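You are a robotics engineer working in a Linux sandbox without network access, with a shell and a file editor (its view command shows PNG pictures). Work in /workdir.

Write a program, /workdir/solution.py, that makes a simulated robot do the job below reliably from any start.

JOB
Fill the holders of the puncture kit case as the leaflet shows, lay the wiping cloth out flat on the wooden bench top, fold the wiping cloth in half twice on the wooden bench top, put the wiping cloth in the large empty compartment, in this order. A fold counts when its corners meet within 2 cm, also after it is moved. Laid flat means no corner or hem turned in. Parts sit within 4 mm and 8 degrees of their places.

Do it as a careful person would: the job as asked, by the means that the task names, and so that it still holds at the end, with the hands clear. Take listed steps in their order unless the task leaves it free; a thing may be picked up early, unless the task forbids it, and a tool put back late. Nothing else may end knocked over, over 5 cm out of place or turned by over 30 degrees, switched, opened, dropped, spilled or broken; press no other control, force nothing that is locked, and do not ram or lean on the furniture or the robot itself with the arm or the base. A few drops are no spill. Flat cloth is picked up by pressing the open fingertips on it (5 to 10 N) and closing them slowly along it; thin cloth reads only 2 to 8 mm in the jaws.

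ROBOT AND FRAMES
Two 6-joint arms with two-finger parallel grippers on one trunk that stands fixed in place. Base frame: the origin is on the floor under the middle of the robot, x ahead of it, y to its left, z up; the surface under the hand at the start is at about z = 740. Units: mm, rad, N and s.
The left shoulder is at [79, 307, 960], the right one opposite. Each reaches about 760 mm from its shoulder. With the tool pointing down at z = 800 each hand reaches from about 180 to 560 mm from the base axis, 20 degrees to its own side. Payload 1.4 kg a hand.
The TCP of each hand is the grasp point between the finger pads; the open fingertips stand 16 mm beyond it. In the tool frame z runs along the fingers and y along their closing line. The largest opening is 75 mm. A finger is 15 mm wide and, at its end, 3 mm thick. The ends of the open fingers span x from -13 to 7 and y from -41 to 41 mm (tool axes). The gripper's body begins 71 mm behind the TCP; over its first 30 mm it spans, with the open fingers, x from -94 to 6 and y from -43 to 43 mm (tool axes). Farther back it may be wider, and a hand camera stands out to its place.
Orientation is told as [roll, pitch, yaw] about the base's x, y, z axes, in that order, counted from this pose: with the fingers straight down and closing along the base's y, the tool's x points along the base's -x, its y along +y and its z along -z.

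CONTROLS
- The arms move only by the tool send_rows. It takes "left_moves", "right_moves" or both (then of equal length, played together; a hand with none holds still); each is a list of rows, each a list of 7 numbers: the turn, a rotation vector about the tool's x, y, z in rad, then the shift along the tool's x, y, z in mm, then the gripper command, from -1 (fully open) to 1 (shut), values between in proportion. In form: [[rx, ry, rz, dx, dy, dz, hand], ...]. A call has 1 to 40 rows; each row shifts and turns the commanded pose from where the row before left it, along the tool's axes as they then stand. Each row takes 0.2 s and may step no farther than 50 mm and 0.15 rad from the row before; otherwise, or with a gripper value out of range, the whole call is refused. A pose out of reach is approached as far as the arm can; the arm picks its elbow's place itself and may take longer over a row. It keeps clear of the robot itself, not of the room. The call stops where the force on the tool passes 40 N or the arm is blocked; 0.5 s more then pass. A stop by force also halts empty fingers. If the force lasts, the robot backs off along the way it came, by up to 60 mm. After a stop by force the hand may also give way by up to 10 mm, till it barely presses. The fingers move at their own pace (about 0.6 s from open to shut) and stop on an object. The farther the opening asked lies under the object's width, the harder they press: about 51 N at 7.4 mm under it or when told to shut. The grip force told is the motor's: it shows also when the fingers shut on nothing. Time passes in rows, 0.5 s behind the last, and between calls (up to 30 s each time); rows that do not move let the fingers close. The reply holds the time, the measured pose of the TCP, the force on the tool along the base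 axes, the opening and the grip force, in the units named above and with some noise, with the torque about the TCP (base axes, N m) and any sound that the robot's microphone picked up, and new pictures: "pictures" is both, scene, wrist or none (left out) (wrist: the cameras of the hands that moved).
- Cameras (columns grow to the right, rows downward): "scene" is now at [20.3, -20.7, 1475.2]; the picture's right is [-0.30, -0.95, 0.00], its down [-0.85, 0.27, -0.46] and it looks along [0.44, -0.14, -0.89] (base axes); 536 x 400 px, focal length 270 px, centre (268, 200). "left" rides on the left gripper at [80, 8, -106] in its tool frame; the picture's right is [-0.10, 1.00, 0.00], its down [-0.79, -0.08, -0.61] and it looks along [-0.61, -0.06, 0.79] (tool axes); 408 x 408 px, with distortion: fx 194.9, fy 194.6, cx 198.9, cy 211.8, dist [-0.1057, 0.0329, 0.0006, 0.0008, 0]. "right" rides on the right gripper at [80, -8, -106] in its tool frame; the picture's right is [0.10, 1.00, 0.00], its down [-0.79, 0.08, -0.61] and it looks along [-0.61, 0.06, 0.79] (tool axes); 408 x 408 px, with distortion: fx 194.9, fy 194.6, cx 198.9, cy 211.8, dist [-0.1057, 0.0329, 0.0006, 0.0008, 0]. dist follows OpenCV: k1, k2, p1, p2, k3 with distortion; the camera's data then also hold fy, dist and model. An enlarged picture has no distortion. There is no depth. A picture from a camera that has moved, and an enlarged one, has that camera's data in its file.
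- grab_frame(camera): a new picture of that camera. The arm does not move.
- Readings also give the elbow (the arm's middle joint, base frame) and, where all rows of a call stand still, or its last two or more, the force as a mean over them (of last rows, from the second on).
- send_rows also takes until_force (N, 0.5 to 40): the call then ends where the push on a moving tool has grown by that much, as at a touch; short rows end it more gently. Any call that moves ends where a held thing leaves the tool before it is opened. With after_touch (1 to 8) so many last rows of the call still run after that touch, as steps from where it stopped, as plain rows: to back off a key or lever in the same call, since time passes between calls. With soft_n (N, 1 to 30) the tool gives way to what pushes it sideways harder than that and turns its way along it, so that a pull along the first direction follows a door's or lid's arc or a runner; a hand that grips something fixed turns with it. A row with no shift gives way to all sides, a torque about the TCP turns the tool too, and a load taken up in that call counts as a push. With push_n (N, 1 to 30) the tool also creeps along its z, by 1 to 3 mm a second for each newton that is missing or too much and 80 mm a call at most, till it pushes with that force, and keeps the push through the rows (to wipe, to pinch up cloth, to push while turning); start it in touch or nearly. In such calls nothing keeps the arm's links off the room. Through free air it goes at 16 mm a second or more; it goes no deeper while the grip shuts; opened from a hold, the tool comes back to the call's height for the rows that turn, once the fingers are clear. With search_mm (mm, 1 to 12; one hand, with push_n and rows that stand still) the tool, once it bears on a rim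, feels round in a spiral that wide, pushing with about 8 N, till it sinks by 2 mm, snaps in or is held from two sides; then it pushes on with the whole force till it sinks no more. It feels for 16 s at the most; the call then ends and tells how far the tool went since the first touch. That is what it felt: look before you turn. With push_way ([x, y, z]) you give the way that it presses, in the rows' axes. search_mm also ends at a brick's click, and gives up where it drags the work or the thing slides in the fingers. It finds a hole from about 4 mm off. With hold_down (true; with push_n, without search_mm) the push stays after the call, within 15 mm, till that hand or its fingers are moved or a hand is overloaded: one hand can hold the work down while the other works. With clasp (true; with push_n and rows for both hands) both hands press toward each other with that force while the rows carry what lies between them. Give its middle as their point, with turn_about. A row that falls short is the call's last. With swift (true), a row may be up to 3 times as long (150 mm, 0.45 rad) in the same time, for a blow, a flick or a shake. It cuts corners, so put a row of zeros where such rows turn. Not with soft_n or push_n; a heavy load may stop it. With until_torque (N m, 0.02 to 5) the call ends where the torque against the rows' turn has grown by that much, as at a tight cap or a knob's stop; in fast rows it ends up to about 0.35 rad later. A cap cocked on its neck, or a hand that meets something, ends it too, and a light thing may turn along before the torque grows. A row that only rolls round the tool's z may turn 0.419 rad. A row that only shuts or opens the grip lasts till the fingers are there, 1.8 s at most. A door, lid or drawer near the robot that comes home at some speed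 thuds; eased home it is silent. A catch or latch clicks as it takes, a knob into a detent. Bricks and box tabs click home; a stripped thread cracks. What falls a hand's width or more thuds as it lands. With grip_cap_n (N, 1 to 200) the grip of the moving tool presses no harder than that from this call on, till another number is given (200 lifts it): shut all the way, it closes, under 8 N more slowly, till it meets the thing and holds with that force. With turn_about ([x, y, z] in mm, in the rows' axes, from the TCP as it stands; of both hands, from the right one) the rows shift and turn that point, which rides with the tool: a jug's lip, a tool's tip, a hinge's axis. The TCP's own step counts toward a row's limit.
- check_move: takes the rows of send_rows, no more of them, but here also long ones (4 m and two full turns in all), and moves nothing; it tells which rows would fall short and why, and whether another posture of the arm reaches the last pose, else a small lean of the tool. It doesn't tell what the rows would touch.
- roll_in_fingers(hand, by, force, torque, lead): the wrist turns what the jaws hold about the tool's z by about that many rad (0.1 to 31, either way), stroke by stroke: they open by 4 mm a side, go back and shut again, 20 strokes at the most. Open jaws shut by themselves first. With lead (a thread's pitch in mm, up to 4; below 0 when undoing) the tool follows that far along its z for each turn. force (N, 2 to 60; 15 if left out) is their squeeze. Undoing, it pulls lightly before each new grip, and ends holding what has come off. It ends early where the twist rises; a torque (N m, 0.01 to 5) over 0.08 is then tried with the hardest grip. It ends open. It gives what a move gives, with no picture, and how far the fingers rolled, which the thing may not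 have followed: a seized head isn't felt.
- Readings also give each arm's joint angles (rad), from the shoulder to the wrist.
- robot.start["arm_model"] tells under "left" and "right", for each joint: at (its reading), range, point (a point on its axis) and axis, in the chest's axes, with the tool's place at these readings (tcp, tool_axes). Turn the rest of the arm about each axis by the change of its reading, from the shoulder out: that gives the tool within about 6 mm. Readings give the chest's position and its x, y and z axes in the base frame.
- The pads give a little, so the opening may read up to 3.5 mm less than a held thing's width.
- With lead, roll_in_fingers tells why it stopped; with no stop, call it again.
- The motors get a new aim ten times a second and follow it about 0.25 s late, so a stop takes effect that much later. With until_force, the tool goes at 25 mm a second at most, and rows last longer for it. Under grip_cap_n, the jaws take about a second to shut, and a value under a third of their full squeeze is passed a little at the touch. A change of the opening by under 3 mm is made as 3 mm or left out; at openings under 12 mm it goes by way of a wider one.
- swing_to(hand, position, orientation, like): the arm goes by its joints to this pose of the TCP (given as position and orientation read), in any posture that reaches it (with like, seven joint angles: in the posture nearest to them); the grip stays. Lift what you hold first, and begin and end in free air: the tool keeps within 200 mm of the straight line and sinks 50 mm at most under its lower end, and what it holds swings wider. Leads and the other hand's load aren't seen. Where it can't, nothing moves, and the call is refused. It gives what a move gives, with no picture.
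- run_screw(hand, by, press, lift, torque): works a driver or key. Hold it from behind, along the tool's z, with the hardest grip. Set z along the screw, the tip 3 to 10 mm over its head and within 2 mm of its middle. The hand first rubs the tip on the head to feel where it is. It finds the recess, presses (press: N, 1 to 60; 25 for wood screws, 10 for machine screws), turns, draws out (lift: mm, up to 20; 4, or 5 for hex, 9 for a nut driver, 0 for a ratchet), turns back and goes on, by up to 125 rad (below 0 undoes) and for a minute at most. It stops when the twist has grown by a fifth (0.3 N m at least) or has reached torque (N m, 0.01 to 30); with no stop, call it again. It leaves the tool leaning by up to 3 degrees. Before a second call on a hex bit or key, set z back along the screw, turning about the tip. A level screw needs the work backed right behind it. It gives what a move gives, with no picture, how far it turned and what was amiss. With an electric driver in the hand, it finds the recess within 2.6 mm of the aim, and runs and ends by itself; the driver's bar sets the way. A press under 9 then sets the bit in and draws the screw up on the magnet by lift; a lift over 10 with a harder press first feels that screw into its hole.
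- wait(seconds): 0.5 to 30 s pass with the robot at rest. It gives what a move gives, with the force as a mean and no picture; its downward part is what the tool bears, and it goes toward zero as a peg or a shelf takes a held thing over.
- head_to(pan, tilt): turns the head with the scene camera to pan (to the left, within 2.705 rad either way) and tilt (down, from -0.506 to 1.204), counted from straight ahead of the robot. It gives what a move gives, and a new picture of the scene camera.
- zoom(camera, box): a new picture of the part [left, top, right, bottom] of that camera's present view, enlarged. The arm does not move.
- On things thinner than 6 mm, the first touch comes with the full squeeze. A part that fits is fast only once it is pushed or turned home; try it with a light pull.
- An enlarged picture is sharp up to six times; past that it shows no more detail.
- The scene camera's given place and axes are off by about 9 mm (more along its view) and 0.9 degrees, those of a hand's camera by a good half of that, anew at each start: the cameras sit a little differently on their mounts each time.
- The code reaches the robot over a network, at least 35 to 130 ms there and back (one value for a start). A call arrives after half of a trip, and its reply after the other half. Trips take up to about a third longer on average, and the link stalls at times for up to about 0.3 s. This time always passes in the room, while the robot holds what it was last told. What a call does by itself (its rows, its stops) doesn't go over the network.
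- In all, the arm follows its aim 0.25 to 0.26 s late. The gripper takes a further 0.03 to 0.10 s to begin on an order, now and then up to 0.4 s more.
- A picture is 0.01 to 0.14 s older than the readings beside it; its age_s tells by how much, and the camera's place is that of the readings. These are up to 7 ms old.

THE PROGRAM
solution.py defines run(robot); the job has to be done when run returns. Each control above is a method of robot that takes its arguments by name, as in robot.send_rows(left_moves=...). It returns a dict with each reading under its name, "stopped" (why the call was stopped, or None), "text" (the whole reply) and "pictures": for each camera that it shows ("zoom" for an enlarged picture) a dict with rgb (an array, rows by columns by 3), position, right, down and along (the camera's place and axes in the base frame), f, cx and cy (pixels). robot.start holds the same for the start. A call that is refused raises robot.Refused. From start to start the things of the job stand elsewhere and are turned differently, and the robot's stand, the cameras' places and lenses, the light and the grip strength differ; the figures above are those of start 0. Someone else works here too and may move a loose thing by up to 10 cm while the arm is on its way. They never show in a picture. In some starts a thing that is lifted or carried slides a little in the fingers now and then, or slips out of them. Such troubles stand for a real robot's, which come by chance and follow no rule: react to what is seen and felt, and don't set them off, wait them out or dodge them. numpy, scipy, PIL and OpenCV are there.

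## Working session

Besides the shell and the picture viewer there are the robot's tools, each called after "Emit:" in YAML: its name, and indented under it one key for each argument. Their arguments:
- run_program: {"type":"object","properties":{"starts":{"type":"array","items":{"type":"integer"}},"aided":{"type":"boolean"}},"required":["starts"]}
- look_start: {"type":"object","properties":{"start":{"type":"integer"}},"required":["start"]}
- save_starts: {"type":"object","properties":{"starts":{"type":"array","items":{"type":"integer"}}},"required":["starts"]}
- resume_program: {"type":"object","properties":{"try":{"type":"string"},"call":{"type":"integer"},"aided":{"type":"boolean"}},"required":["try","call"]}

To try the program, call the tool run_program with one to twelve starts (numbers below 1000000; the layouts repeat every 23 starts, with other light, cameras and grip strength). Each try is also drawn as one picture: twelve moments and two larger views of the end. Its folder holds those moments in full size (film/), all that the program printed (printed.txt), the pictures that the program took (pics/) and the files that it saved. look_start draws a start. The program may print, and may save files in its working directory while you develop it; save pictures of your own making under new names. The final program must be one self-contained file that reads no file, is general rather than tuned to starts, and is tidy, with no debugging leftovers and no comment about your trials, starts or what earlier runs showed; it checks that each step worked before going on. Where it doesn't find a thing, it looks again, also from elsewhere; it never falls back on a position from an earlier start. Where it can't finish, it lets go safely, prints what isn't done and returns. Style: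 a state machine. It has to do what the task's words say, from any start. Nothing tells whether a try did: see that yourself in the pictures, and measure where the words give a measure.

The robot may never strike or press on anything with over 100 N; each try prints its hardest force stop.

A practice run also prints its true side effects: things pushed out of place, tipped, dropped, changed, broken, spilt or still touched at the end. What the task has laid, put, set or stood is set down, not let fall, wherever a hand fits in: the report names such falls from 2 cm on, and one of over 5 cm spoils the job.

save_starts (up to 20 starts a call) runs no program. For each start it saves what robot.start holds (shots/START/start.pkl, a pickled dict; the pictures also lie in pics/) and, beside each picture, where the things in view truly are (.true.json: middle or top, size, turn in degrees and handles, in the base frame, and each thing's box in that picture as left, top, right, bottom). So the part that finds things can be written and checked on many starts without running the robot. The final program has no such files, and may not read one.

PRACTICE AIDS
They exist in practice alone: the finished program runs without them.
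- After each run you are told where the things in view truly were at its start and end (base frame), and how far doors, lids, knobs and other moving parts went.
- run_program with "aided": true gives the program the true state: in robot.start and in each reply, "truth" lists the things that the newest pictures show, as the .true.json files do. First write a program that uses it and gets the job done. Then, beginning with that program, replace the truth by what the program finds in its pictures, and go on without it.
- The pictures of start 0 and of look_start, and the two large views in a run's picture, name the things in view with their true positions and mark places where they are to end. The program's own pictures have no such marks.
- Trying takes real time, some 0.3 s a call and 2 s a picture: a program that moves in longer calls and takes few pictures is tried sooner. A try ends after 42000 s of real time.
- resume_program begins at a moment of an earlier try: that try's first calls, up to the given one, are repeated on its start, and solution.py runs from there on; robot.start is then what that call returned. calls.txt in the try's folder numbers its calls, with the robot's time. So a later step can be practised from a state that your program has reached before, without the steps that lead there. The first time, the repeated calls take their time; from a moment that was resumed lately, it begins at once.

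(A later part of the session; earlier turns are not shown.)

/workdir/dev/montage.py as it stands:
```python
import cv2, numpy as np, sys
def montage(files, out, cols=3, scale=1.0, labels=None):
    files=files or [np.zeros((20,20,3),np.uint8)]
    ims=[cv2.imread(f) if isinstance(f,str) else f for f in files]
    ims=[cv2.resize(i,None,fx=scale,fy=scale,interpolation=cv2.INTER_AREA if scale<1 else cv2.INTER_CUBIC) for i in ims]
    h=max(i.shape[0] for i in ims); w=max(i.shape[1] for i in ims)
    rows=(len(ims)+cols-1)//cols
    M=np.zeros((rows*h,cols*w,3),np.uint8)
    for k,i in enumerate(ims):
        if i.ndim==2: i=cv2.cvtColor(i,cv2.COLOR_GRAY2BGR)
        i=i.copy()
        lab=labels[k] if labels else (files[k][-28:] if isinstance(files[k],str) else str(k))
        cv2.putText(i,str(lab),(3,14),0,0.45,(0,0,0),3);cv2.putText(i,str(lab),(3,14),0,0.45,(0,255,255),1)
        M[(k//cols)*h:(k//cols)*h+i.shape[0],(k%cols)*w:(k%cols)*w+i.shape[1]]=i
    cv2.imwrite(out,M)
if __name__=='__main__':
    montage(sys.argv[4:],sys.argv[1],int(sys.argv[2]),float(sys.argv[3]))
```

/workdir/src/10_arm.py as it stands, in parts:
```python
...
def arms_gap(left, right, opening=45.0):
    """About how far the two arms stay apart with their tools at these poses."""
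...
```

Emit:
run_program:
  starts: [5]
  aided: true

```text
start 5: the program ran to its end; ended at 1047 s after 421 calls; force stops 0; side effects: none; picture: runs/039_start5/film.png
truly, at the start (base frame, mm): puncture kit case middle [438.0, -147.0, 751.0], turned -87.0 degrees; tyre lever middle [327.0, 201.0, 755.0], turned -78.0 degrees; tyre lever middle [369.0, 103.0, 755.0], turned -94.0 degrees; gas cartridge middle [371.0, 147.0, 760.0], turned -94.0 degrees; gas cartridge middle [366.0, 57.0, 760.0], turned -94.0 degrees; patch tin middle [254.0, 51.0, 760.0], turned -81.0 degrees; spoke key middle [264.0, 117.0, 757.0], turned 52.0 degrees; glue bottle middle [227.0, 219.0, 775.0], turned 13.0 degrees; wiping cloth middle [609.0, 244.0, 756.0], its own corners [[634.0, 284.0, 741.0], [673.0, 223.0, 741.0], [537.0, 170.0, 741.0], [514.0, 338.0, 734.0]], 28% lying open; wooden bench top top [590.0, -300.0, 740.0], turned -90.0 degrees; large empty compartment top [533.0, -142.0, 744.0], turned -87.0 degrees; puncture parts board middle [310.0, 129.0, 746.0], turned -94.0 degrees
truly, at the end (base frame, mm): puncture kit case middle [438.0, -147.0, 751.0], turned -87.0 degrees; tyre lever middle [327.0, 201.0, 755.0], turned -78.0 degrees; tyre lever middle [369.0, 103.0, 755.0], turned -94.0 degrees; gas cartridge middle [371.0, 147.0, 760.0], turned -94.0 degrees; gas cartridge middle [366.0, 57.0, 760.0], turned -94.0 degrees; patch tin middle [254.0, 51.0, 760.0], turned -81.0 degrees; spoke key middle [264.0, 117.0, 757.0], turned 52.0 degrees; glue bottle middle [227.0, 219.0, 775.0], turned 13.0 degrees; wiping cloth middle [609.0, 244.0, 756.0], its own corners [[634.0, 284.0, 741.0], [673.0, 223.0, 741.0], [537.0, 170.0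, 741.0], [514.0, 338.0, 734.0]], 28% lying open; wooden bench top top [590.0, -300.0, 740.0], turned -90.0 degrees; large empty compartment top [533.0, -142.0, 744.0], turned -87.0 degrees; puncture parts board middle [310.0, 129.0, 746.0], turned -94.0 degrees
```

```bash
cd /workdir && head -c 500 runs/039*/printed.txt; cat > dev/arms.py <<'E'
exec(open('/workdir/dev/lib.py').read())
import re
D=pickle.load(open(glob.glob('runs/039*/*arms.pkl')[0],'rb'));R=[];C=Counter();F=[]
for A,jaw,P,t,rd in D:
    k=[int(x) for x in re.findall(r'\(row (\d+): the arm would meet the other',t or '')]
    C[(t or 'free')[:30] if not k else 'first' if min(k)==1 else 'ok']+=1
    if k and min(k)>1: R.append((rd,jaw,P))
    if not t: F.append((rd,jaw,P))
if __name__=='__main__':
  print(C)
  g=np.array([arms_gap(*A.values(),j) for A,j,P in R]);print(np.percentile(g,[0,5,25,50,75,95,100]))
E
python3 dev/arms.py
```

```text
  ~[0 0s] lag left [ 0.14 -0.19  0.11  0.33  0.14 -2.29] [-0.5  0.3 -0.1] [] None
  ~[0 0s] lag right [-0.   -0.35  0.17 -1.43  1.1  -2.78] [0.5 0.2 1. ] [] None
  ~[0 0s] lag left [-0.48  0.44 -0.66  0.3   0.71  0.98] [ 3.5 -2.   0.5] [] None
  ~[0 0s] lag right [-0.25  0.4  -0.31  1.01 -0.95 -1.  ] [-4.7 -3.7 -0.9] [] None
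  ~[0 0s] lag left [ 0.25  0.05  0.16  1.25 -0.53  0.53] [-1.2  1.  -0.1] [] None
  ~[0 0s] lag right [-0.08  0.2   0.26  0.97  1.41  0.48] [1.1 1.  0.6] [] None
  ~[0 0s] lCounter({'free': 115, 'stopped in row 16 (left hand):': 3, 'stopped in row 15 (left hand):': 3, 'stopped in row 14 (left hand):': 3, 'stopped in row 13 (left hand):': 2, 'stopped in row 17 (left hand):': 2, 'stopped in row 12 (left hand):': 1, 'stopped in row 10 (left hand):': 1})Traceback (most recent call last):
  File "/workdir/dev/arms.py", line 11, in <module>
    g=np.array([arms_gap(*A.values(),j) for A,j,P in R]);print(np.percentile(g,[0,5,25,50,75,95,100]))
                                                               ~~~~~~~~~~~~~^^^^^^^^^^^^^^^^^^^^^^^^^
    return _quantile_unchecked(
        a, q, axis, out, overwrite_input, method, keepdims, weights)
    return _ureduce(a,
                    func=_quantile_ureduce_func,
    ...<5 lines>...
                    overwrite_input=overwrite_input,
                    method=method)
    r = func(a, **kwargs)
    result = _quantile(arr,
                       quantiles=q,
    ...<2 lines>...
                       out=out,
                       weights=wgt)
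    slices_having_nans = np.isnan(arr[-1, ...])
                                  ~~~^^^^^^^^^
IndexError: index -1 is out of bounds for axis 0 with size 0
```

```bash
cd /workdir && wc -l src/*.py && cat src/85_clothhands.py && cat src/87_clothwork.py
```

```text
   104 src/00_head.py
   133 src/10_arm.py
   214 src/20_view.py
   138 src/30_case.py
    42 src/35_board.py
   235 src/40_parts.py
   158 src/50_cloth.py
    69 src/55_layout.py
   132 src/60_calib.py
   247 src/70_rig.py
   113 src/80_job.py
   114 src/82_planner.py
   363 src/83_filler.py
   128 src/85_clothhands.py
   105 src/87_clothwork.py
  2295 total


Grip = namedtuple("Grip", "cost tool yaw tilt")


class ClothHands:
    """Pinches the cloth with one hand or both, carries it and lays it down."""
    PRESS = 8.5

    def __init__(self, rig):
        self.rig, self.grips = rig, {}

    def holds(self, hand, layers=1):
        return hand in self.grips and V.get("thick", 0.6) * layers < self.rig.width(hand) < 16

    # Postures

    def _reaches(self, hand, T):
        return reach_margin(hand, T) > -0.1 and self.rig.margin(hand, T, 15) > 0.08

    def _choices(self, options):
        """Choices of a grip for each hand with which the arms stay apart, the best first."""
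        for grips in sorted(product(*options.values()), key=lambda grips: sum(grip.cost for grip in grips)):
            choice = dict(zip(options, grips))
            tools = [choice[hand].tool for hand in HANDS if hand in choice]
            if len(tools) == 1 or arms_gap(*tools) > 12 and arms_gap(*map(self.rig.calibration.reading_for, HANDS, tools)) > 14:
                yield choice

    def _pinching(self, hand, place, across, freedom):
        for off, flip, tilt in product(np.unique(np.linspace(-freedom, freedom, 7)), (-1, 1), np.arange(-0.48, 0.73, 0.08)):
            yaw = wrap(heading(across) + off + flip * np.pi / 2)
            T = tips_pose(place, yaw, tilt)
            if self._reaches(hand, T) and self._reaches(hand, shifted(T, EZ * 30)):
                yield Grip(abs(off) + 3 * tilt ** 2 + 0.1 * abs(wrap(yaw - bearing(hand, place))), T, yaw, tilt)

    def _holding(self, hand, grip, place, turn):
        """Postures with the fingertips at a place, those first that lean least from how they pinched."""
        most = min(0.75 + (place[2] - BENCH_Z) / 200, 1.2)
        leans = [(2 * more ** 2 + sway ** 2, grip.tilt + more, sway)
                 for more in np.arange(-0.3, 0.9, 0.1) for sway in np.arange(-1.0, 1.05, 0.1)]
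        for cost, tilt, sway in sorted(leans):
            T = tips_pose(place, grip.yaw + turn, tilt, sway)
            if -0.52 < tilt < most and self._reaches(hand, T):
                yield Grip(cost, T, grip.yaw + turn, tilt)

    def _station(self, grips, places, turn):
        return next(self._choices({hand: list(islice(self._holding(hand, grips[hand], place, turn), 12 ** (len(places) - 1)))
                                   for hand, place in places.items()}), None)

    def plan(self, places, across, freedom=0.0, stations=()):
        """The best grips at places that close about along a direction and can be taken through stations, or None."""
        options = {hand: list(self._pinching(hand, place, across, freedom)) for hand, place in places.items()}
        tried = Counter()
        for grips in self._choices(options):
            facing = tuple(level(grip.yaw) @ np.cross(EZ, across) > 0 for grip in grips.values())
            tried[facing] += 1
            if tried[facing] in (1, 4, 12) and all(self._station(grips, *station) for station in stations):
                return grips
        return None

    # Moves

    def pinch(self, cloth, grips, opening=40.0, sweep=0.0, layers=1, sight=70):
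        """Press the open fingers on the cloth and shut them. With a sweep, they start that far from where they shut."""
        rig = self.rig
        if grips is None:
            raise Setback("the cloth is out of reach")
        shut = {hand: grip.tool for hand, grip in grips.items()}
        rig.jaws.update(dict.fromkeys(grips, opening))
        self._approach({hand: shifted(T, sweep + EZ * 28) for hand, T in shut.items()})
        for hand, T in shut.items():
            shift = cloth.shift_in(rig.look(hand), at_height(apply(T, TIPS), cloth.grid[0, 0, 2]), sight)
            if shift is None:
                raise Setback("the cloth is not where it was seen")
            shut[hand] = shifted(T, shift)
        opened = {hand: shifted(T, sweep) for hand, T in shut.items()}
        rig.go({hand: [shifted(T, EZ * 9)] for hand, T in opened.items()}, 70)
        for hand, T in opened.items():
            rig.ease(hand, shifted(T, EZ * (4 + 2 * layers)), 1.5)
        press = V.get("press", self.PRESS)
        rig.go({hand: [pressing(hand, T, press)] for hand, T in opened.items()}, 50, rest=1, loaded=True)
        for hand in shut: trace("pressed", hand, rig.at(hand)[:3, 3] - opened[hand][:3, 3])
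        rig.work_jaws(0.0, {hand: pressing(hand, T, press) for hand, T in shut.items()}, grip_cap_n=200)
        for hand in shut: trace("pinch", hand, grips[hand].yaw, grips[hand].tilt, rig.width(hand), rig.at(hand)[:3, 3] - shut[hand][:3, 3])
        rig.move({hand: [shifted(T, EZ * 12)] for hand, T in shut.items()}, 70)
        self.grips = grips
        trace("WIDTH", [rig.width(h) for h in grips])
        for hand in shut: trace_hand(rig, hand)
        if not all(self.holds(hand, layers) for hand in grips):
            raise Setback("the fingers did not get hold of the cloth")

    def _approach(self, targets):
        """Bring hands to poses; two come in from the sides."""
        middle = np.mean([T[:3, 3] for T in targets.values()], 0)
        for hand, T in targets.items():
            out = (T[:3, 3] - middle) * [1, 1, 0]
            self.rig.travel(hand, self._aside(hand, T, unit(out) * max(130 - np.linalg.norm(out), 0)), BENCH_Z + 90)
        self.rig.go({hand: [T] for hand, T in targets.items()}, rest=1)

    def _aside(self, hand, T, way):
        return self.rig.raised(hand, shifted(T, way), T[2, 3] + 25)

    def carry(self, stations, speed=100.0):
        """Take the held places through stations: a point for each hand, and how far the hands have turned."""
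        choices = [self._station(self.grips, *station) for station in stations]
        if None in choices:
            raise Setback("the cloth cannot be taken there")
        self.rig.go({hand: [choice[hand].tool for choice in choices] for hand in self.grips}, speed, loaded=len(self.grips) > 1)
        if not all(self.holds(hand) for hand in self.grips):
            raise Setback("the cloth slipped from the fingers")

    def let_go(self, onward, opening=50.0, smooth=False):
        """Open the fingers and rise. To smooth the pinched place out, they open while pressing on it."""
        rig = self.rig
        tools = {hand: rig.at(hand) for hand in self.grips}
        middle = np.mean([T[:3, 3] for T in tools.values()], 0)
        if smooth:
            tools = {hand: shifted(T, EZ * (BENCH_Z + 1 + 5.5 * abs(T[2, 0]) - apply(T, TIPS)[2])) for hand, T in tools.items()}
            pressed = {hand: pressing(hand, T, V.get("unpress", 5.0)) for hand, T in tools.items()}
            rig.go({hand: [T] for hand, T in pressed.items()}, 50, loaded=True)
            rig.work_jaws(opening, pressed)
        else:
            tools = {hand: shifted(T, onward * 10 + EZ * abs(T[2, 1]) * opening / 2) for hand, T in tools.items()}
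            rig.work_jaws(opening, tools)
        for hand in tools: trace_hand(rig, hand)
        self.grips = {}
        rig.move({hand: [T, shifted(T, EZ * 22), self._aside(hand, shifted(T, EZ * 22), unit(T[:3, 3] - middle) * 60)]
                  for hand, T in tools.items()}, 80)


class ClothWork:
    """Spreads, folds and stows the cloth, on the free strip of bench beside the parts board."""
    NEAR_X = 258.0  # the nearest place at which both hands can hold a hem

    def __init__(self, rig, board):
        self.rig, self.hands, self.board = rig, ClothHands(rig), board
        self.y = min(0.0, apply(board, rectangle(BOARD_HALF))[:, 1].min() - CLOTH_SIDE / 2 - 35)
        self.pulls = self.lays = 0

    def point(self, x, aside, height):
        return np.array([x, self.y + aside, BENCH_Z + height])

    def look(self):
        self.rig.park(*HANDS)
        for pan, tilt in HEAD_POSES:
            covered = spot_cloth(self.rig.turn_head(pan, tilt))
            if covered is not None:
                cloth = ClothMap(self.rig.zoom_on(covered[::5], 75), covered.mean(0))
                if cloth.area > 8000:
                    trace_cloth(cloth)
                    return cloth
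        raise Setback("the cloth was not found")

    def off_board(self, points):
        """How far points are from the parts board."""
        return (np.abs(apply(inverse(self.board), points))[..., :2] - BOARD_HALF).max(-1).min()

    # Spreading

    def spread(self):
        """One step toward a flat cloth; True once it is flat."""
        cloth = self.look()
        near = cloth.side_facing(-EX)
        if cloth.unevenness < 1 + 0.08 * max(self.lays - 1, 0) and self._can_lift(near):
            return True
        hems = [hem for hem in cloth.hems() if hem.flaws < 3 and abs(hem.outward[0]) > 0.65 and self._can_lift(hem)]
        trace("hems", [(round(h.flaws, 1), round(h.outward[0], 1)) for h in hems])
        if hems:
            self.lays += 1
            self._lay(cloth, min(hems, key=lambda hem: hem.flaws + 0.15 * hem.outward[0]))
        else:
            self.pulls += 1
            self._pull(cloth)
        return False

    def _can_lift(self, hem):
        return self.off_board(hem.points) > 8

    @staticmethod
    def _both(middle, along, apart):
        return {hand: middle + SIDE[hand] * along * apart / 2 for hand in HANDS}

    def _draping(self, places, length, end, onward):
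        """Stations that hang so long a cloth up from two places, and draw it out until they are at an end."""
        span = places["left"] - places["right"]
        along = np.cross(EZ, onward) * np.sign(onward[0])
        apart, turn = np.linalg.norm(span) - 2, wrap(heading(along) - heading(span))
        start, slide = (places["left"] + places["right"]) / 2, V.get("slide", 55)
        top = end - onward * (length + slide) + EZ * (length + 30)
        rising = [(start + EZ * length * 0.5, 0), (at_height((2 * start + top) / 3, top[2]), turn / 3), (top, turn)]
        sinking = [(end - onward * (length * rest + slide * lag) + EZ * (length * rest + 8), turn)
                   for rest, lag in ((1, 0.85), (0.85, 0.4), (0.5, 0.15), (0.15, 0), (0, 0))]
        return [(self._both(middle, level(heading(span) + t), apart), t) for middle, t in rising + sinking]

    def _drape(self, stations):
        self.hands.carry(stations[:3])
        self.rig.robot.wait(seconds=1.0)
        trace_hang(self.rig)
        self.hands.carry(stations[3:])

    # Folding

    def _fold(self, cloth, across, layers, middle, onward):
        """Lift the cloth by the line that halves it, so that its halves hang together, and lay it down."""
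        right, left = sorted(cloth.midline(across), key=itemgetter(1))
        along = unit(left - right)
        places = self._both((left + right) / 2, along, np.linalg.norm(left - right) - 2 * V.get("inset", 15))
        length = CLOTH_SIDE / 2 - 18
        stations = self._draping(places, length, middle + onward * (length - CLOTH_SIDE / 4), onward)
        self.hands.pinch(cloth, self.hands.plan(places, np.cross(EZ, along), 0.0, stations[2::5]), V.get("open%d" % layers, 40), layers=layers, sight=180)
        self._drape(stations)
        self.hands.let_go(onward)

    def fold_once(self):
        self._fold(self.look(), EX, 1, self.point(365, 25, 0), level(np.radians(-58)))

    def fold_twice(self):
        self._fold(self.look(), level(np.radians(32)), 2, self.point(330, -20, 0), level(np.radians(205)))

    def stow(self):
        """Draw the folded cloth by its crease over the case's wall into the compartment."""
        cloth, hand = self.look(), "right"
        crease = cloth.side_facing(-EY)
        case = self.rig.calibration.case()
        middle, into = apply(case, [COMPARTMENT_X, 0, CASE_FLOOR]), -case[:3, 1] * np.sign(case[1, 1])
        depth = V.get("depth3", 30)
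        held, goal = crease.middle - crease.outward * depth, middle + into * (CLOTH_SIDE / 4 - depth - 10)
        turn = wrap(heading(into) - heading(crease.outward))
        stations = [({hand: held + crease.outward * 30 + EZ * 30}, 0), ({hand: middle - into * 190 + EZ * 50}, turn),
                    ({hand: middle - into * 70 + EZ * 60}, turn), ({hand: goal + EZ * 25}, turn), ({hand: goal + EZ * 8}, turn)]
        self.hands.pinch(cloth, self.hands.plan({hand: held}, crease.outward, 0.0, stations[-1:]), 44, layers=4, sight=120)
        self.hands.carry(stations, 80)
        self.hands.let_go(into)
```

```bash
cd /workdir && cat dev/arms.py && python3 -c "
import pickle,glob
d=pickle.load(open(glob.glob('runs/039*/*arms.pkl')[0],'rb'))
print(type(d),len(d))
print(d[0] if isinstance(d,list) else list(d)[:5])
" | cut -c1-1500
```

```text
exec(open('/workdir/dev/lib.py').read())
import re
D=pickle.load(open(glob.glob('runs/039*/*arms.pkl')[0],'rb'));R=[];C=Counter();F=[]
for A,jaw,P,t,rd in D:
    k=[int(x) for x in re.findall(r'\(row (\d+): the arm would meet the other',t or '')]
    C[(t or 'free')[:30] if not k else 'first' if min(k)==1 else 'ok']+=1
    if k and min(k)>1: R.append((rd,jaw,P))
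    if not t: F.append((rd,jaw,P))
if __name__=='__main__':
  print(C)
  g=np.array([arms_gap(*A.values(),j) for A,j,P in R]);print(np.percentile(g,[0,5,25,50,75,95,100]))
<class 'list'> 130
([{'left': array([[-5.71567355e-01,  7.47502172e-01,  3.38454224e-01,
         2.79219016e+02],
       [ 6.43194304e-01,  6.64259365e-01, -3.80868198e-01,
         1.14423150e+02],
       [-5.09521193e-01,  2.07866872e-17, -8.60458107e-01,
         8.65983555e+02],
       [ 0.00000000e+00,  0.00000000e+00,  0.00000000e+00,
         1.00000000e+00]]), 'right': array([[-5.83391122e-01,  7.46436626e-01,  3.20136163e-01,
         4.65522463e+02],
       [ 6.90862760e-01,  6.63312479e-01, -2.87619890e-01,
        -9.64409341e+01],
       [-4.27040332e-01,  5.33752623e-02, -9.02655879e-01,
         8.66081353e+02],
       [ 0.00000000e+00,  0.00000000e+00,  0.00000000e+00,
         1.00000000e+00]])}, {'left': array([[-5.71567355e-01,  7.47502172e-01,  3.38454224e-01,
         2.80879665e+02],
       [ 6.43194304e-01,  6.64259365e-01, -3.80868198e-01,
         1.12554394e+02],
       [-5.09521193e-01,  2.07866872e-17, -8.60458107e-01,
         8.65983555e+02],
       [ 0.00000000e+00,  0.00000000e+00,  0.00000000e+00,
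         1.00000000e+00]]), 'right': array([[-5.83391122e-01,  7.46436626e-01,  3.20136163e-01,
         4.63861814e+02],
       [ 6.90862760e-01,  6.63312479e-01, -2.87619890e-01,
        -9.45721786e+01],
       [-4.27040332e-01,  5.33752623e-02, -9.02655879e-01,
         8.66081353e+02],
       [ 0.00000000e+00,  0.00000000e+00,  0.00000000e+00,
         1.00000000e+00]])}, {'left': array([[-5.71567355e-01,  7.47502172e-01,  3.38454224e-01,
         2.82540313e+02],
       [ 6.43194304e-01,  6.64259365e-01, -3.80868198e-01,
         1.10685639e+02],
       [-5.09521193e-01,  2.07866872e-17, -8.60458107e-01,
         8.65983555e+02],
       [ 0.00000000e+00,  0.00000000e+00,  0.00000000e+00,
         1.00000000e+00]]), 'right': array([[-5.83391122e-01,  7.46436626e-01,  3.20136163e-01,
         4.62201166e+02],
       [ 6.90862760e-01,  6.63312479e-01, -2.87619890e-01,
        -9.27034232e+01],
       [-4.27040332e-01,  5.33752623e-02, -9.02655879e-01,
         8.66081353e+02],
       [ 0.00000000e+00,  0.00000000e+00,  0.00000000e+00,
         1.00000000e+00]])}, {'left': array([[-5.71567355e-01,  7.47502172e-01,  3.38454224e-01,
         2.84200961e+02],
       [ 6.43194304e-01,  6.64259365e-01, -3.80868198e-01,
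         1.08816883e+02],
       [-5.09521193e-01,  2.07866872e-17, -8.60458107e-01,
         8.65983555e+02],
       [ 0.00000000e+00,  0.00000000e+00,  0.00000000e+00,
         1.00000000e+00]]), 'right': array([[-5.83391122e-01,  7.46436626e-01,  3.20136163e-01,
         4.60540518e+02],
       [ 6.90862760e-01,  6.63312479e-01, -2.87619890e-01,
        -9.08346678e+01],
       [-4.27040332e-01,  5.33752623e-02, -9.02655879e-01,
         8.66081353e+02],
       [ 0.00000000e+00,  0.00000000e+00,  0.00000000e+00,
         1.00000000e+00]])}, {'left': array([[-5.71567355e-01,  7.47502172e-01,  3.38454224e-01,
         2.85861610e+02],
       [ 6.43194304e-01,  6.64259365e-01, -3.80868198e-01,
         1.06948128e+02],
       [-5.09521193e-01,  2.07866872e-17, -8.60458107e-01,
         8.65983555e+02],
       [ 0.00000000e+00,  0.00000000e+00,  0.00000000e+00,
         1.00000000e+00]]), 'right': array([[-5.83391122e-01,  7.46436626e-01,  3.20136163e-01,
         4.58879869e+02],
       [ 6.90862760e-01,  6.63312479e-01, -2.87619890e-01,
        -8.89659123e+01],
       [-4.27040332e-01,  5.33752623e-02, -9.02655879e-01,
         8.66081353e+02],
       [ 0.00000000e+00,  0.00000000e+00,  0.00000000e+00,
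         1.00000000e+00]])}, {'left': array([[-5.71567355e-01,  7.47502172e-01,  3.38454224e-01,
         2.87522258e+02],
       [ 6.43194304e-01,  6.64259365e-01, -3.80868198e-01,
         1.05079372e+02],
       [-5.09521193e-01,  2.07866872e-17, -8.60458107e-01,
         8.65983555e+02],
       [ 0.00000000e+00,  0.00000000e+00,  0.00000000e+00,
         1.00000000e+00]]), 'right': array([[-5.83391122e-01,  7.46436626e-01,  3.20136163e-01,
         4.57219221e+02],
       [ 6.90862760e-01,  6.63312479e-01, -2.87619890e-01,
        -8.70971569e+01],
       [-4.27040332e-01,  5.33752623e-02, -9.02655879e-01,
         8.66081353e+02],
       [ 0.00000000e+00,  0.00000000e+00,  0.00000000e+00,
         1.00000000e+00]])}, {'left': array([[-5.71567355e-01,  7.47502172e-01,  3.38454224e-01,
         2.89182907e+02],
       [ 6.43194304e-01,  6.64259365e-01, -3.80868198e-01,
         1.03210617e+02],
       [-5.09521193e-01,  2.07866872e-17, -8.60458107e-01,
         8.65983555e+02],
       [ 0.00000000e+00,  0.00000000e+00,  0.00000000e+00,
         1.00000000e+00]]), 'right': array([[-5.83391122e-01,  7.46436626e-01,  3.20136163e-01,
         4.55558572e+02],
       [ 6.90862760e-01,  6.63312479e-01, -2.87619890e-01,
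        -8.52284015e+01],
       [-4.27040332e-01,  5.33752623e-02, -9.02655879e-01,
         8.66081353e+02],
       [ 0.00000000e+00,  0.00000000e+00,  0.00000000e+00,
         1.00000000e+00]])}, {'left': array([[-5.71567355e-01,  7.47502172e-01,  3.38454224e-01,
         2.90843555e+02],
       [ 6.43194304e-01,  6.64259365e-01, -3.80868198e-01,
         1.01341862e+02],
       [-5.09521193e-01,  2.07866872e-17, -8.60458107e-01,
         8.65983555e+02],
       [ 0.00000000e+00,  0.00000000e+00,  0.00000000e+00,
         1.00000000e+00]]), 'right': array([[-5.83391122e-01,  7.46436626e-01,  3.20136163e-01,
         4.53897924e+02],
       [ 6.90862760e-01,  6.63312479e-01, -2.87619890e-01,
        -8.33596461e+01],
       [-4.27040332e-01,  5.33752623e-02, -9.02655879e-01,
         8.66081353e+02],
       [ 0.00000000e+00,  0.00000000e+00,  0.00000000e+00,
         1.00000000e+00]])}, {'left': array([[-5.71567355e-01,  7.47502172e-01,  3.38454224e-01,
         2.92504203e+02],
       [ 6.43194304e-01,  6.64259365e-01, -3.80868198e-01,
         9.94731062e+01],
       [-5.09521193e-01,  2.07866872e-17, -8.60458107e-01,
         8.65983555e+02],
       [ 0.00000000e+00,  0.00000000e+00,  0.00000000e+00,
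         1.00000000e+00]]), 'right': array([[-5.83391122e-01,  7.46436626e-01,  3.20136163e-01,
         4.52237276e+02],
       [ 6.90862760e-01,  6.63312479e-01, -2.87619890e-01,
        -8.14908906e+01],
       [-4.27040332e-01,  5.33752623e-02, -9.02655879e-01,
         8.66081353e+02],
       [ 0.00000000e+00,  0.00000000e+00,  0.00000000e+00,
         1.00000000e+00]])}, {'left': array([[-5.71567355e-01,  7.47502172e-01,  3.38454224e-01,
         2.94164852e+02],
       [ 6.43194304e-01,  6.64259365e-01, -3.80868198e-01,
         9.76043507e+01],
       [-5.09521193e-01,  2.07866872e-17, -8.60458107e-01,
         8.65983555e+02],
       [ 0.00000000e+00,  0.00000000e+00,  0.00000000e+00,
         1.00000000e+00]]), 'right': array([[-5.83391122e-01,  7.46436626e-01,  3.20136163e-01,
         4.50576627e+02],
       [ 6.90862760e-01,  6.63312479e-01, -2.87619890e-01,
        -7.96221352e+01],
       [-4.27040332e-01,  5.33752623e-02, -9.02655879e-01,
         8.66081353e+02],
       [ 0.00000000e+00,  0.00000000e+00,  0.00000000e+00,
         1.00000000e+00]])}, {'left': array([[-5.71567355e-01,  7.47502172e-01,  3.38454224e-01,
         2.95825500e+02],
       [ 6.43194304e-01,  6.64259365e-01, -3.80868198e-01,
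         9.57355953e+01],
       [-5.09521193e-01,  2.07866872e-17, -8.60458107e-01,
         8.65983555e+02],
       [ 0.00000000e+00,  0.00000000e+00,  0.00000000e+00,
         1.00000000e+00]]), 'right': array([[-5.83391122e-01,  7.46436626e-01,  3.20136163e-01,
         4.48915979e+02],
       [ 6.90862760e-01,  6.63312479e-01, -2.87619890e-01,
        -7.77533798e+01],
       [-4.27040332e-01,  5.33752623e-02, -9.02655879e-01,
         8.66081353e+02],
       [ 0.00000000e+00,  0.00000000e+00,  0.00000000e+00,
         1.00000000e+00]])}, {'left': array([[-5.71567355e-01,  7.47502172e-01,  3.38454224e-01,
         2.97486149e+02],
       [ 6.43194304e-01,  6.64259365e-01, -3.80868198e-01,
         9.38668399e+01],
       [-5.09521193e-01,  2.07866872e-17, -8.60458107e-01,
         8.65983555e+02],
       [ 0.00000000e+00,  0.00000000e+00,  0.00000000e+00,
         1.00000000e+00]]), 'right': array([[-5.83391122e-01,  7.46436626e-01,  3.20136163e-01,
         4.47255330e+02],
       [ 6.90862760e-01,  6.63312479e-01, -2.87619890e-01,
        -7.58846243e+01],
       [-4.27040332e-01,  5.33752623e-02, -9.02655879e-01,
         8.66081353e+02],
       [ 0.00000000e+00,  0.00000000e+00,  0.00000000e+00,
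         1.00000000e+00]])}, {'left': array([[-5.71567355e-01,  7.47502172e-01,  3.38454224e-01,
         2.99146797e+02],
       [ 6.43194304e-01,  6.64259365e-01, -3.80868198e-01,
         9.19980845e+01],
       [-5.09521193e-01,  2.07866872e-17, -8.60458107e-01,
         8.65983555e+02],
       [ 0.00000000e+00,  0.00000000e+00,  0.00000000e+00,
         1.00000000e+00]]), 'right': array([[-5.83391122e-01,  7.46436626e-01,  3.20136163e-01,
         4.45594682e+02],
       [ 6.90862760e-01,  6.63312479e-01, -2.87619890e-01,
        -7.40158689e+01],
       [-4.27040332e-01,  5.33752623e-02, -9.02655879e-01,
         8.66081353e+02],
       [ 0.00000000e+00,  0.00000000e+00,  0.00000000e+00,
         1.00000000e+00]])}, {'left': array([[-5.71567355e-01,  7.47502172e-01,  3.38454224e-01,
         3.00807445e+02],
       [ 6.43194304e-01,  6.64259365e-01, -3.80868198e-01,
         9.01293290e+01],
       [-5.09521193e-01,  2.07866872e-17, -8.60458107e-01,
         8.65983555e+02],
       [ 0.00000000e+00,  0.00000000e+00,  0.00000000e+00,
         1.00000000e+00]]), 'right': array([[-5.83391122e-01,  7.46436626e-01,  3.20136163e-01,
         4.43934033e+02],
       [ 6.90862760e-01,  6.63312479e-01, -2.87619890e-01,
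        -7.21471135e+01],
       [-4.27040332e-01,  5.33752623e-02, -9.02655879e-01,
         8.66081353e+02],
       [ 0.00000000e+00,  0.00000000e+00,  0.00000000e+00,
         1.00000000e+00]])}, {'left': array([[-5.71567355e-01,  7.47502172e-01,  3.38454224e-01,
         3.02468094e+02],
       [ 6.43194304e-01,  6.64259365e-01, -3.80868198e-01,
         8.82605736e+01],
       [-5.09521193e-01,  2.07866872e-17, -8.60458107e-01,
         8.65983555e+02],
       [ 0.00000000e+00,  0.00000000e+00,  0.00000000e+00,
         1.00000000e+00]]), 'right': array([[-5.83391122e-01,  7.46436626e-01,  3.20136163e-01,
         4.42273385e+02],
       [ 6.90862760e-01,  6.63312479e-01, -2.87619890e-01,
        -7.02783581e+01],
       [-4.27040332e-01,  5.33752623e-02, -9.02655879e-01,
         8.66081353e+02],
       [ 0.00000000e+00,  0.00000000e+00,  0.00000000e+00,
         1.00000000e+00]])}, {'left': array([[-5.71567355e-01,  7.47502172e-01,  3.38454224e-01,
         3.04128742e+02],
       [ 6.43194304e-01,  6.64259365e-01, -3.80868198e-01,
         8.63918182e+01],
       [-5.09521193e-01,  2.07866872e-17, -8.60458107e-01,
         8.65983555e+02],
       [ 0.00000000e+00,  0.00000000e+00,  0.00000000e+00,
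         1.00000000e+00]]), 'right': array([[-5.83391122e-01,  7.46436626e-01,  3.20136163e-01,
         4.40612737e+02],
       [ 6.90862760e-01,  6.63312479e-01, -2.87619890e-01,
        -6.84096026e+01],
       [-4.27040332e-01,  5.33752623e-02, -9.02655879e-01,
         8.66081353e+02],
       [ 0.00000000e+00,  0.00000000e+00,  0.00000000e+00,
         1.00000000e+00]])}, {'left': array([[-5.71567355e-01,  7.47502172e-01,  3.38454224e-01,
         3.05789391e+02],
       [ 6.43194304e-01,  6.64259365e-01, -3.80868198e-01,
         8.45230627e+01],
       [-5.09521193e-01,  2.07866872e-17, -8.60458107e-01,
         8.65983555e+02],
       [ 0.00000000e+00,  0.00000000e+00,  0.00000000e+00,
         1.00000000e+00]]), 'right': array([[-5.83391122e-01,  7.46436626e-01,  3.20136163e-01,
         4.38952088e+02],
       [ 6.90862760e-01,  6.63312479e-01, -2.87619890e-01,
        -6.65408472e+01],
       [-4.27040332e-01,  5.33752623e-02, -9.02655879e-01,
         8.66081353e+02],
       [ 0.00000000e+00,  0.00000000e+00,  0.00000000e+00,
         1.00000000e+00]])}], np.float64(2.0), {'left': (-0.8442937593153061, 0.5346282422755522, -0.0), 'right': (-0.8442937593153061, 0.4418913858435083, 0.053400638506989506)}, None, {'left': array([[-5.68039951e-01,  7.50635352e-01,  3.37456935e-01,
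         3.05900000e+02],
       [ 6.44016166e-01,  6.60714476e-01, -3.85615818e-01,
         8.39000000e+01],
       [-5.12419547e-01, -1.71746933e-03, -8.58733520e-01,
         8.64900000e+02],
       [ 0.00000000e+00,  0.00000000e+00,  0.00000000e+00,
         1.00000000e+00]]), 'right': array([[-5.78399990e-01,  7.48307555e-01,  3.24791095e-01,
         4.40400000e+02],
       [ 6.96827058e-01,  6.60233707e-01, -2.80220453e-01,
        -6.45000000e+01],
       [-4.24129111e-01,  6.42437158e-02, -9.03320122e-01,
         8.68000000e+02],
       [ 0.00000000e+00,  0.00000000e+00,  0.00000000e+00,
         1.00000000e+00]])})
```

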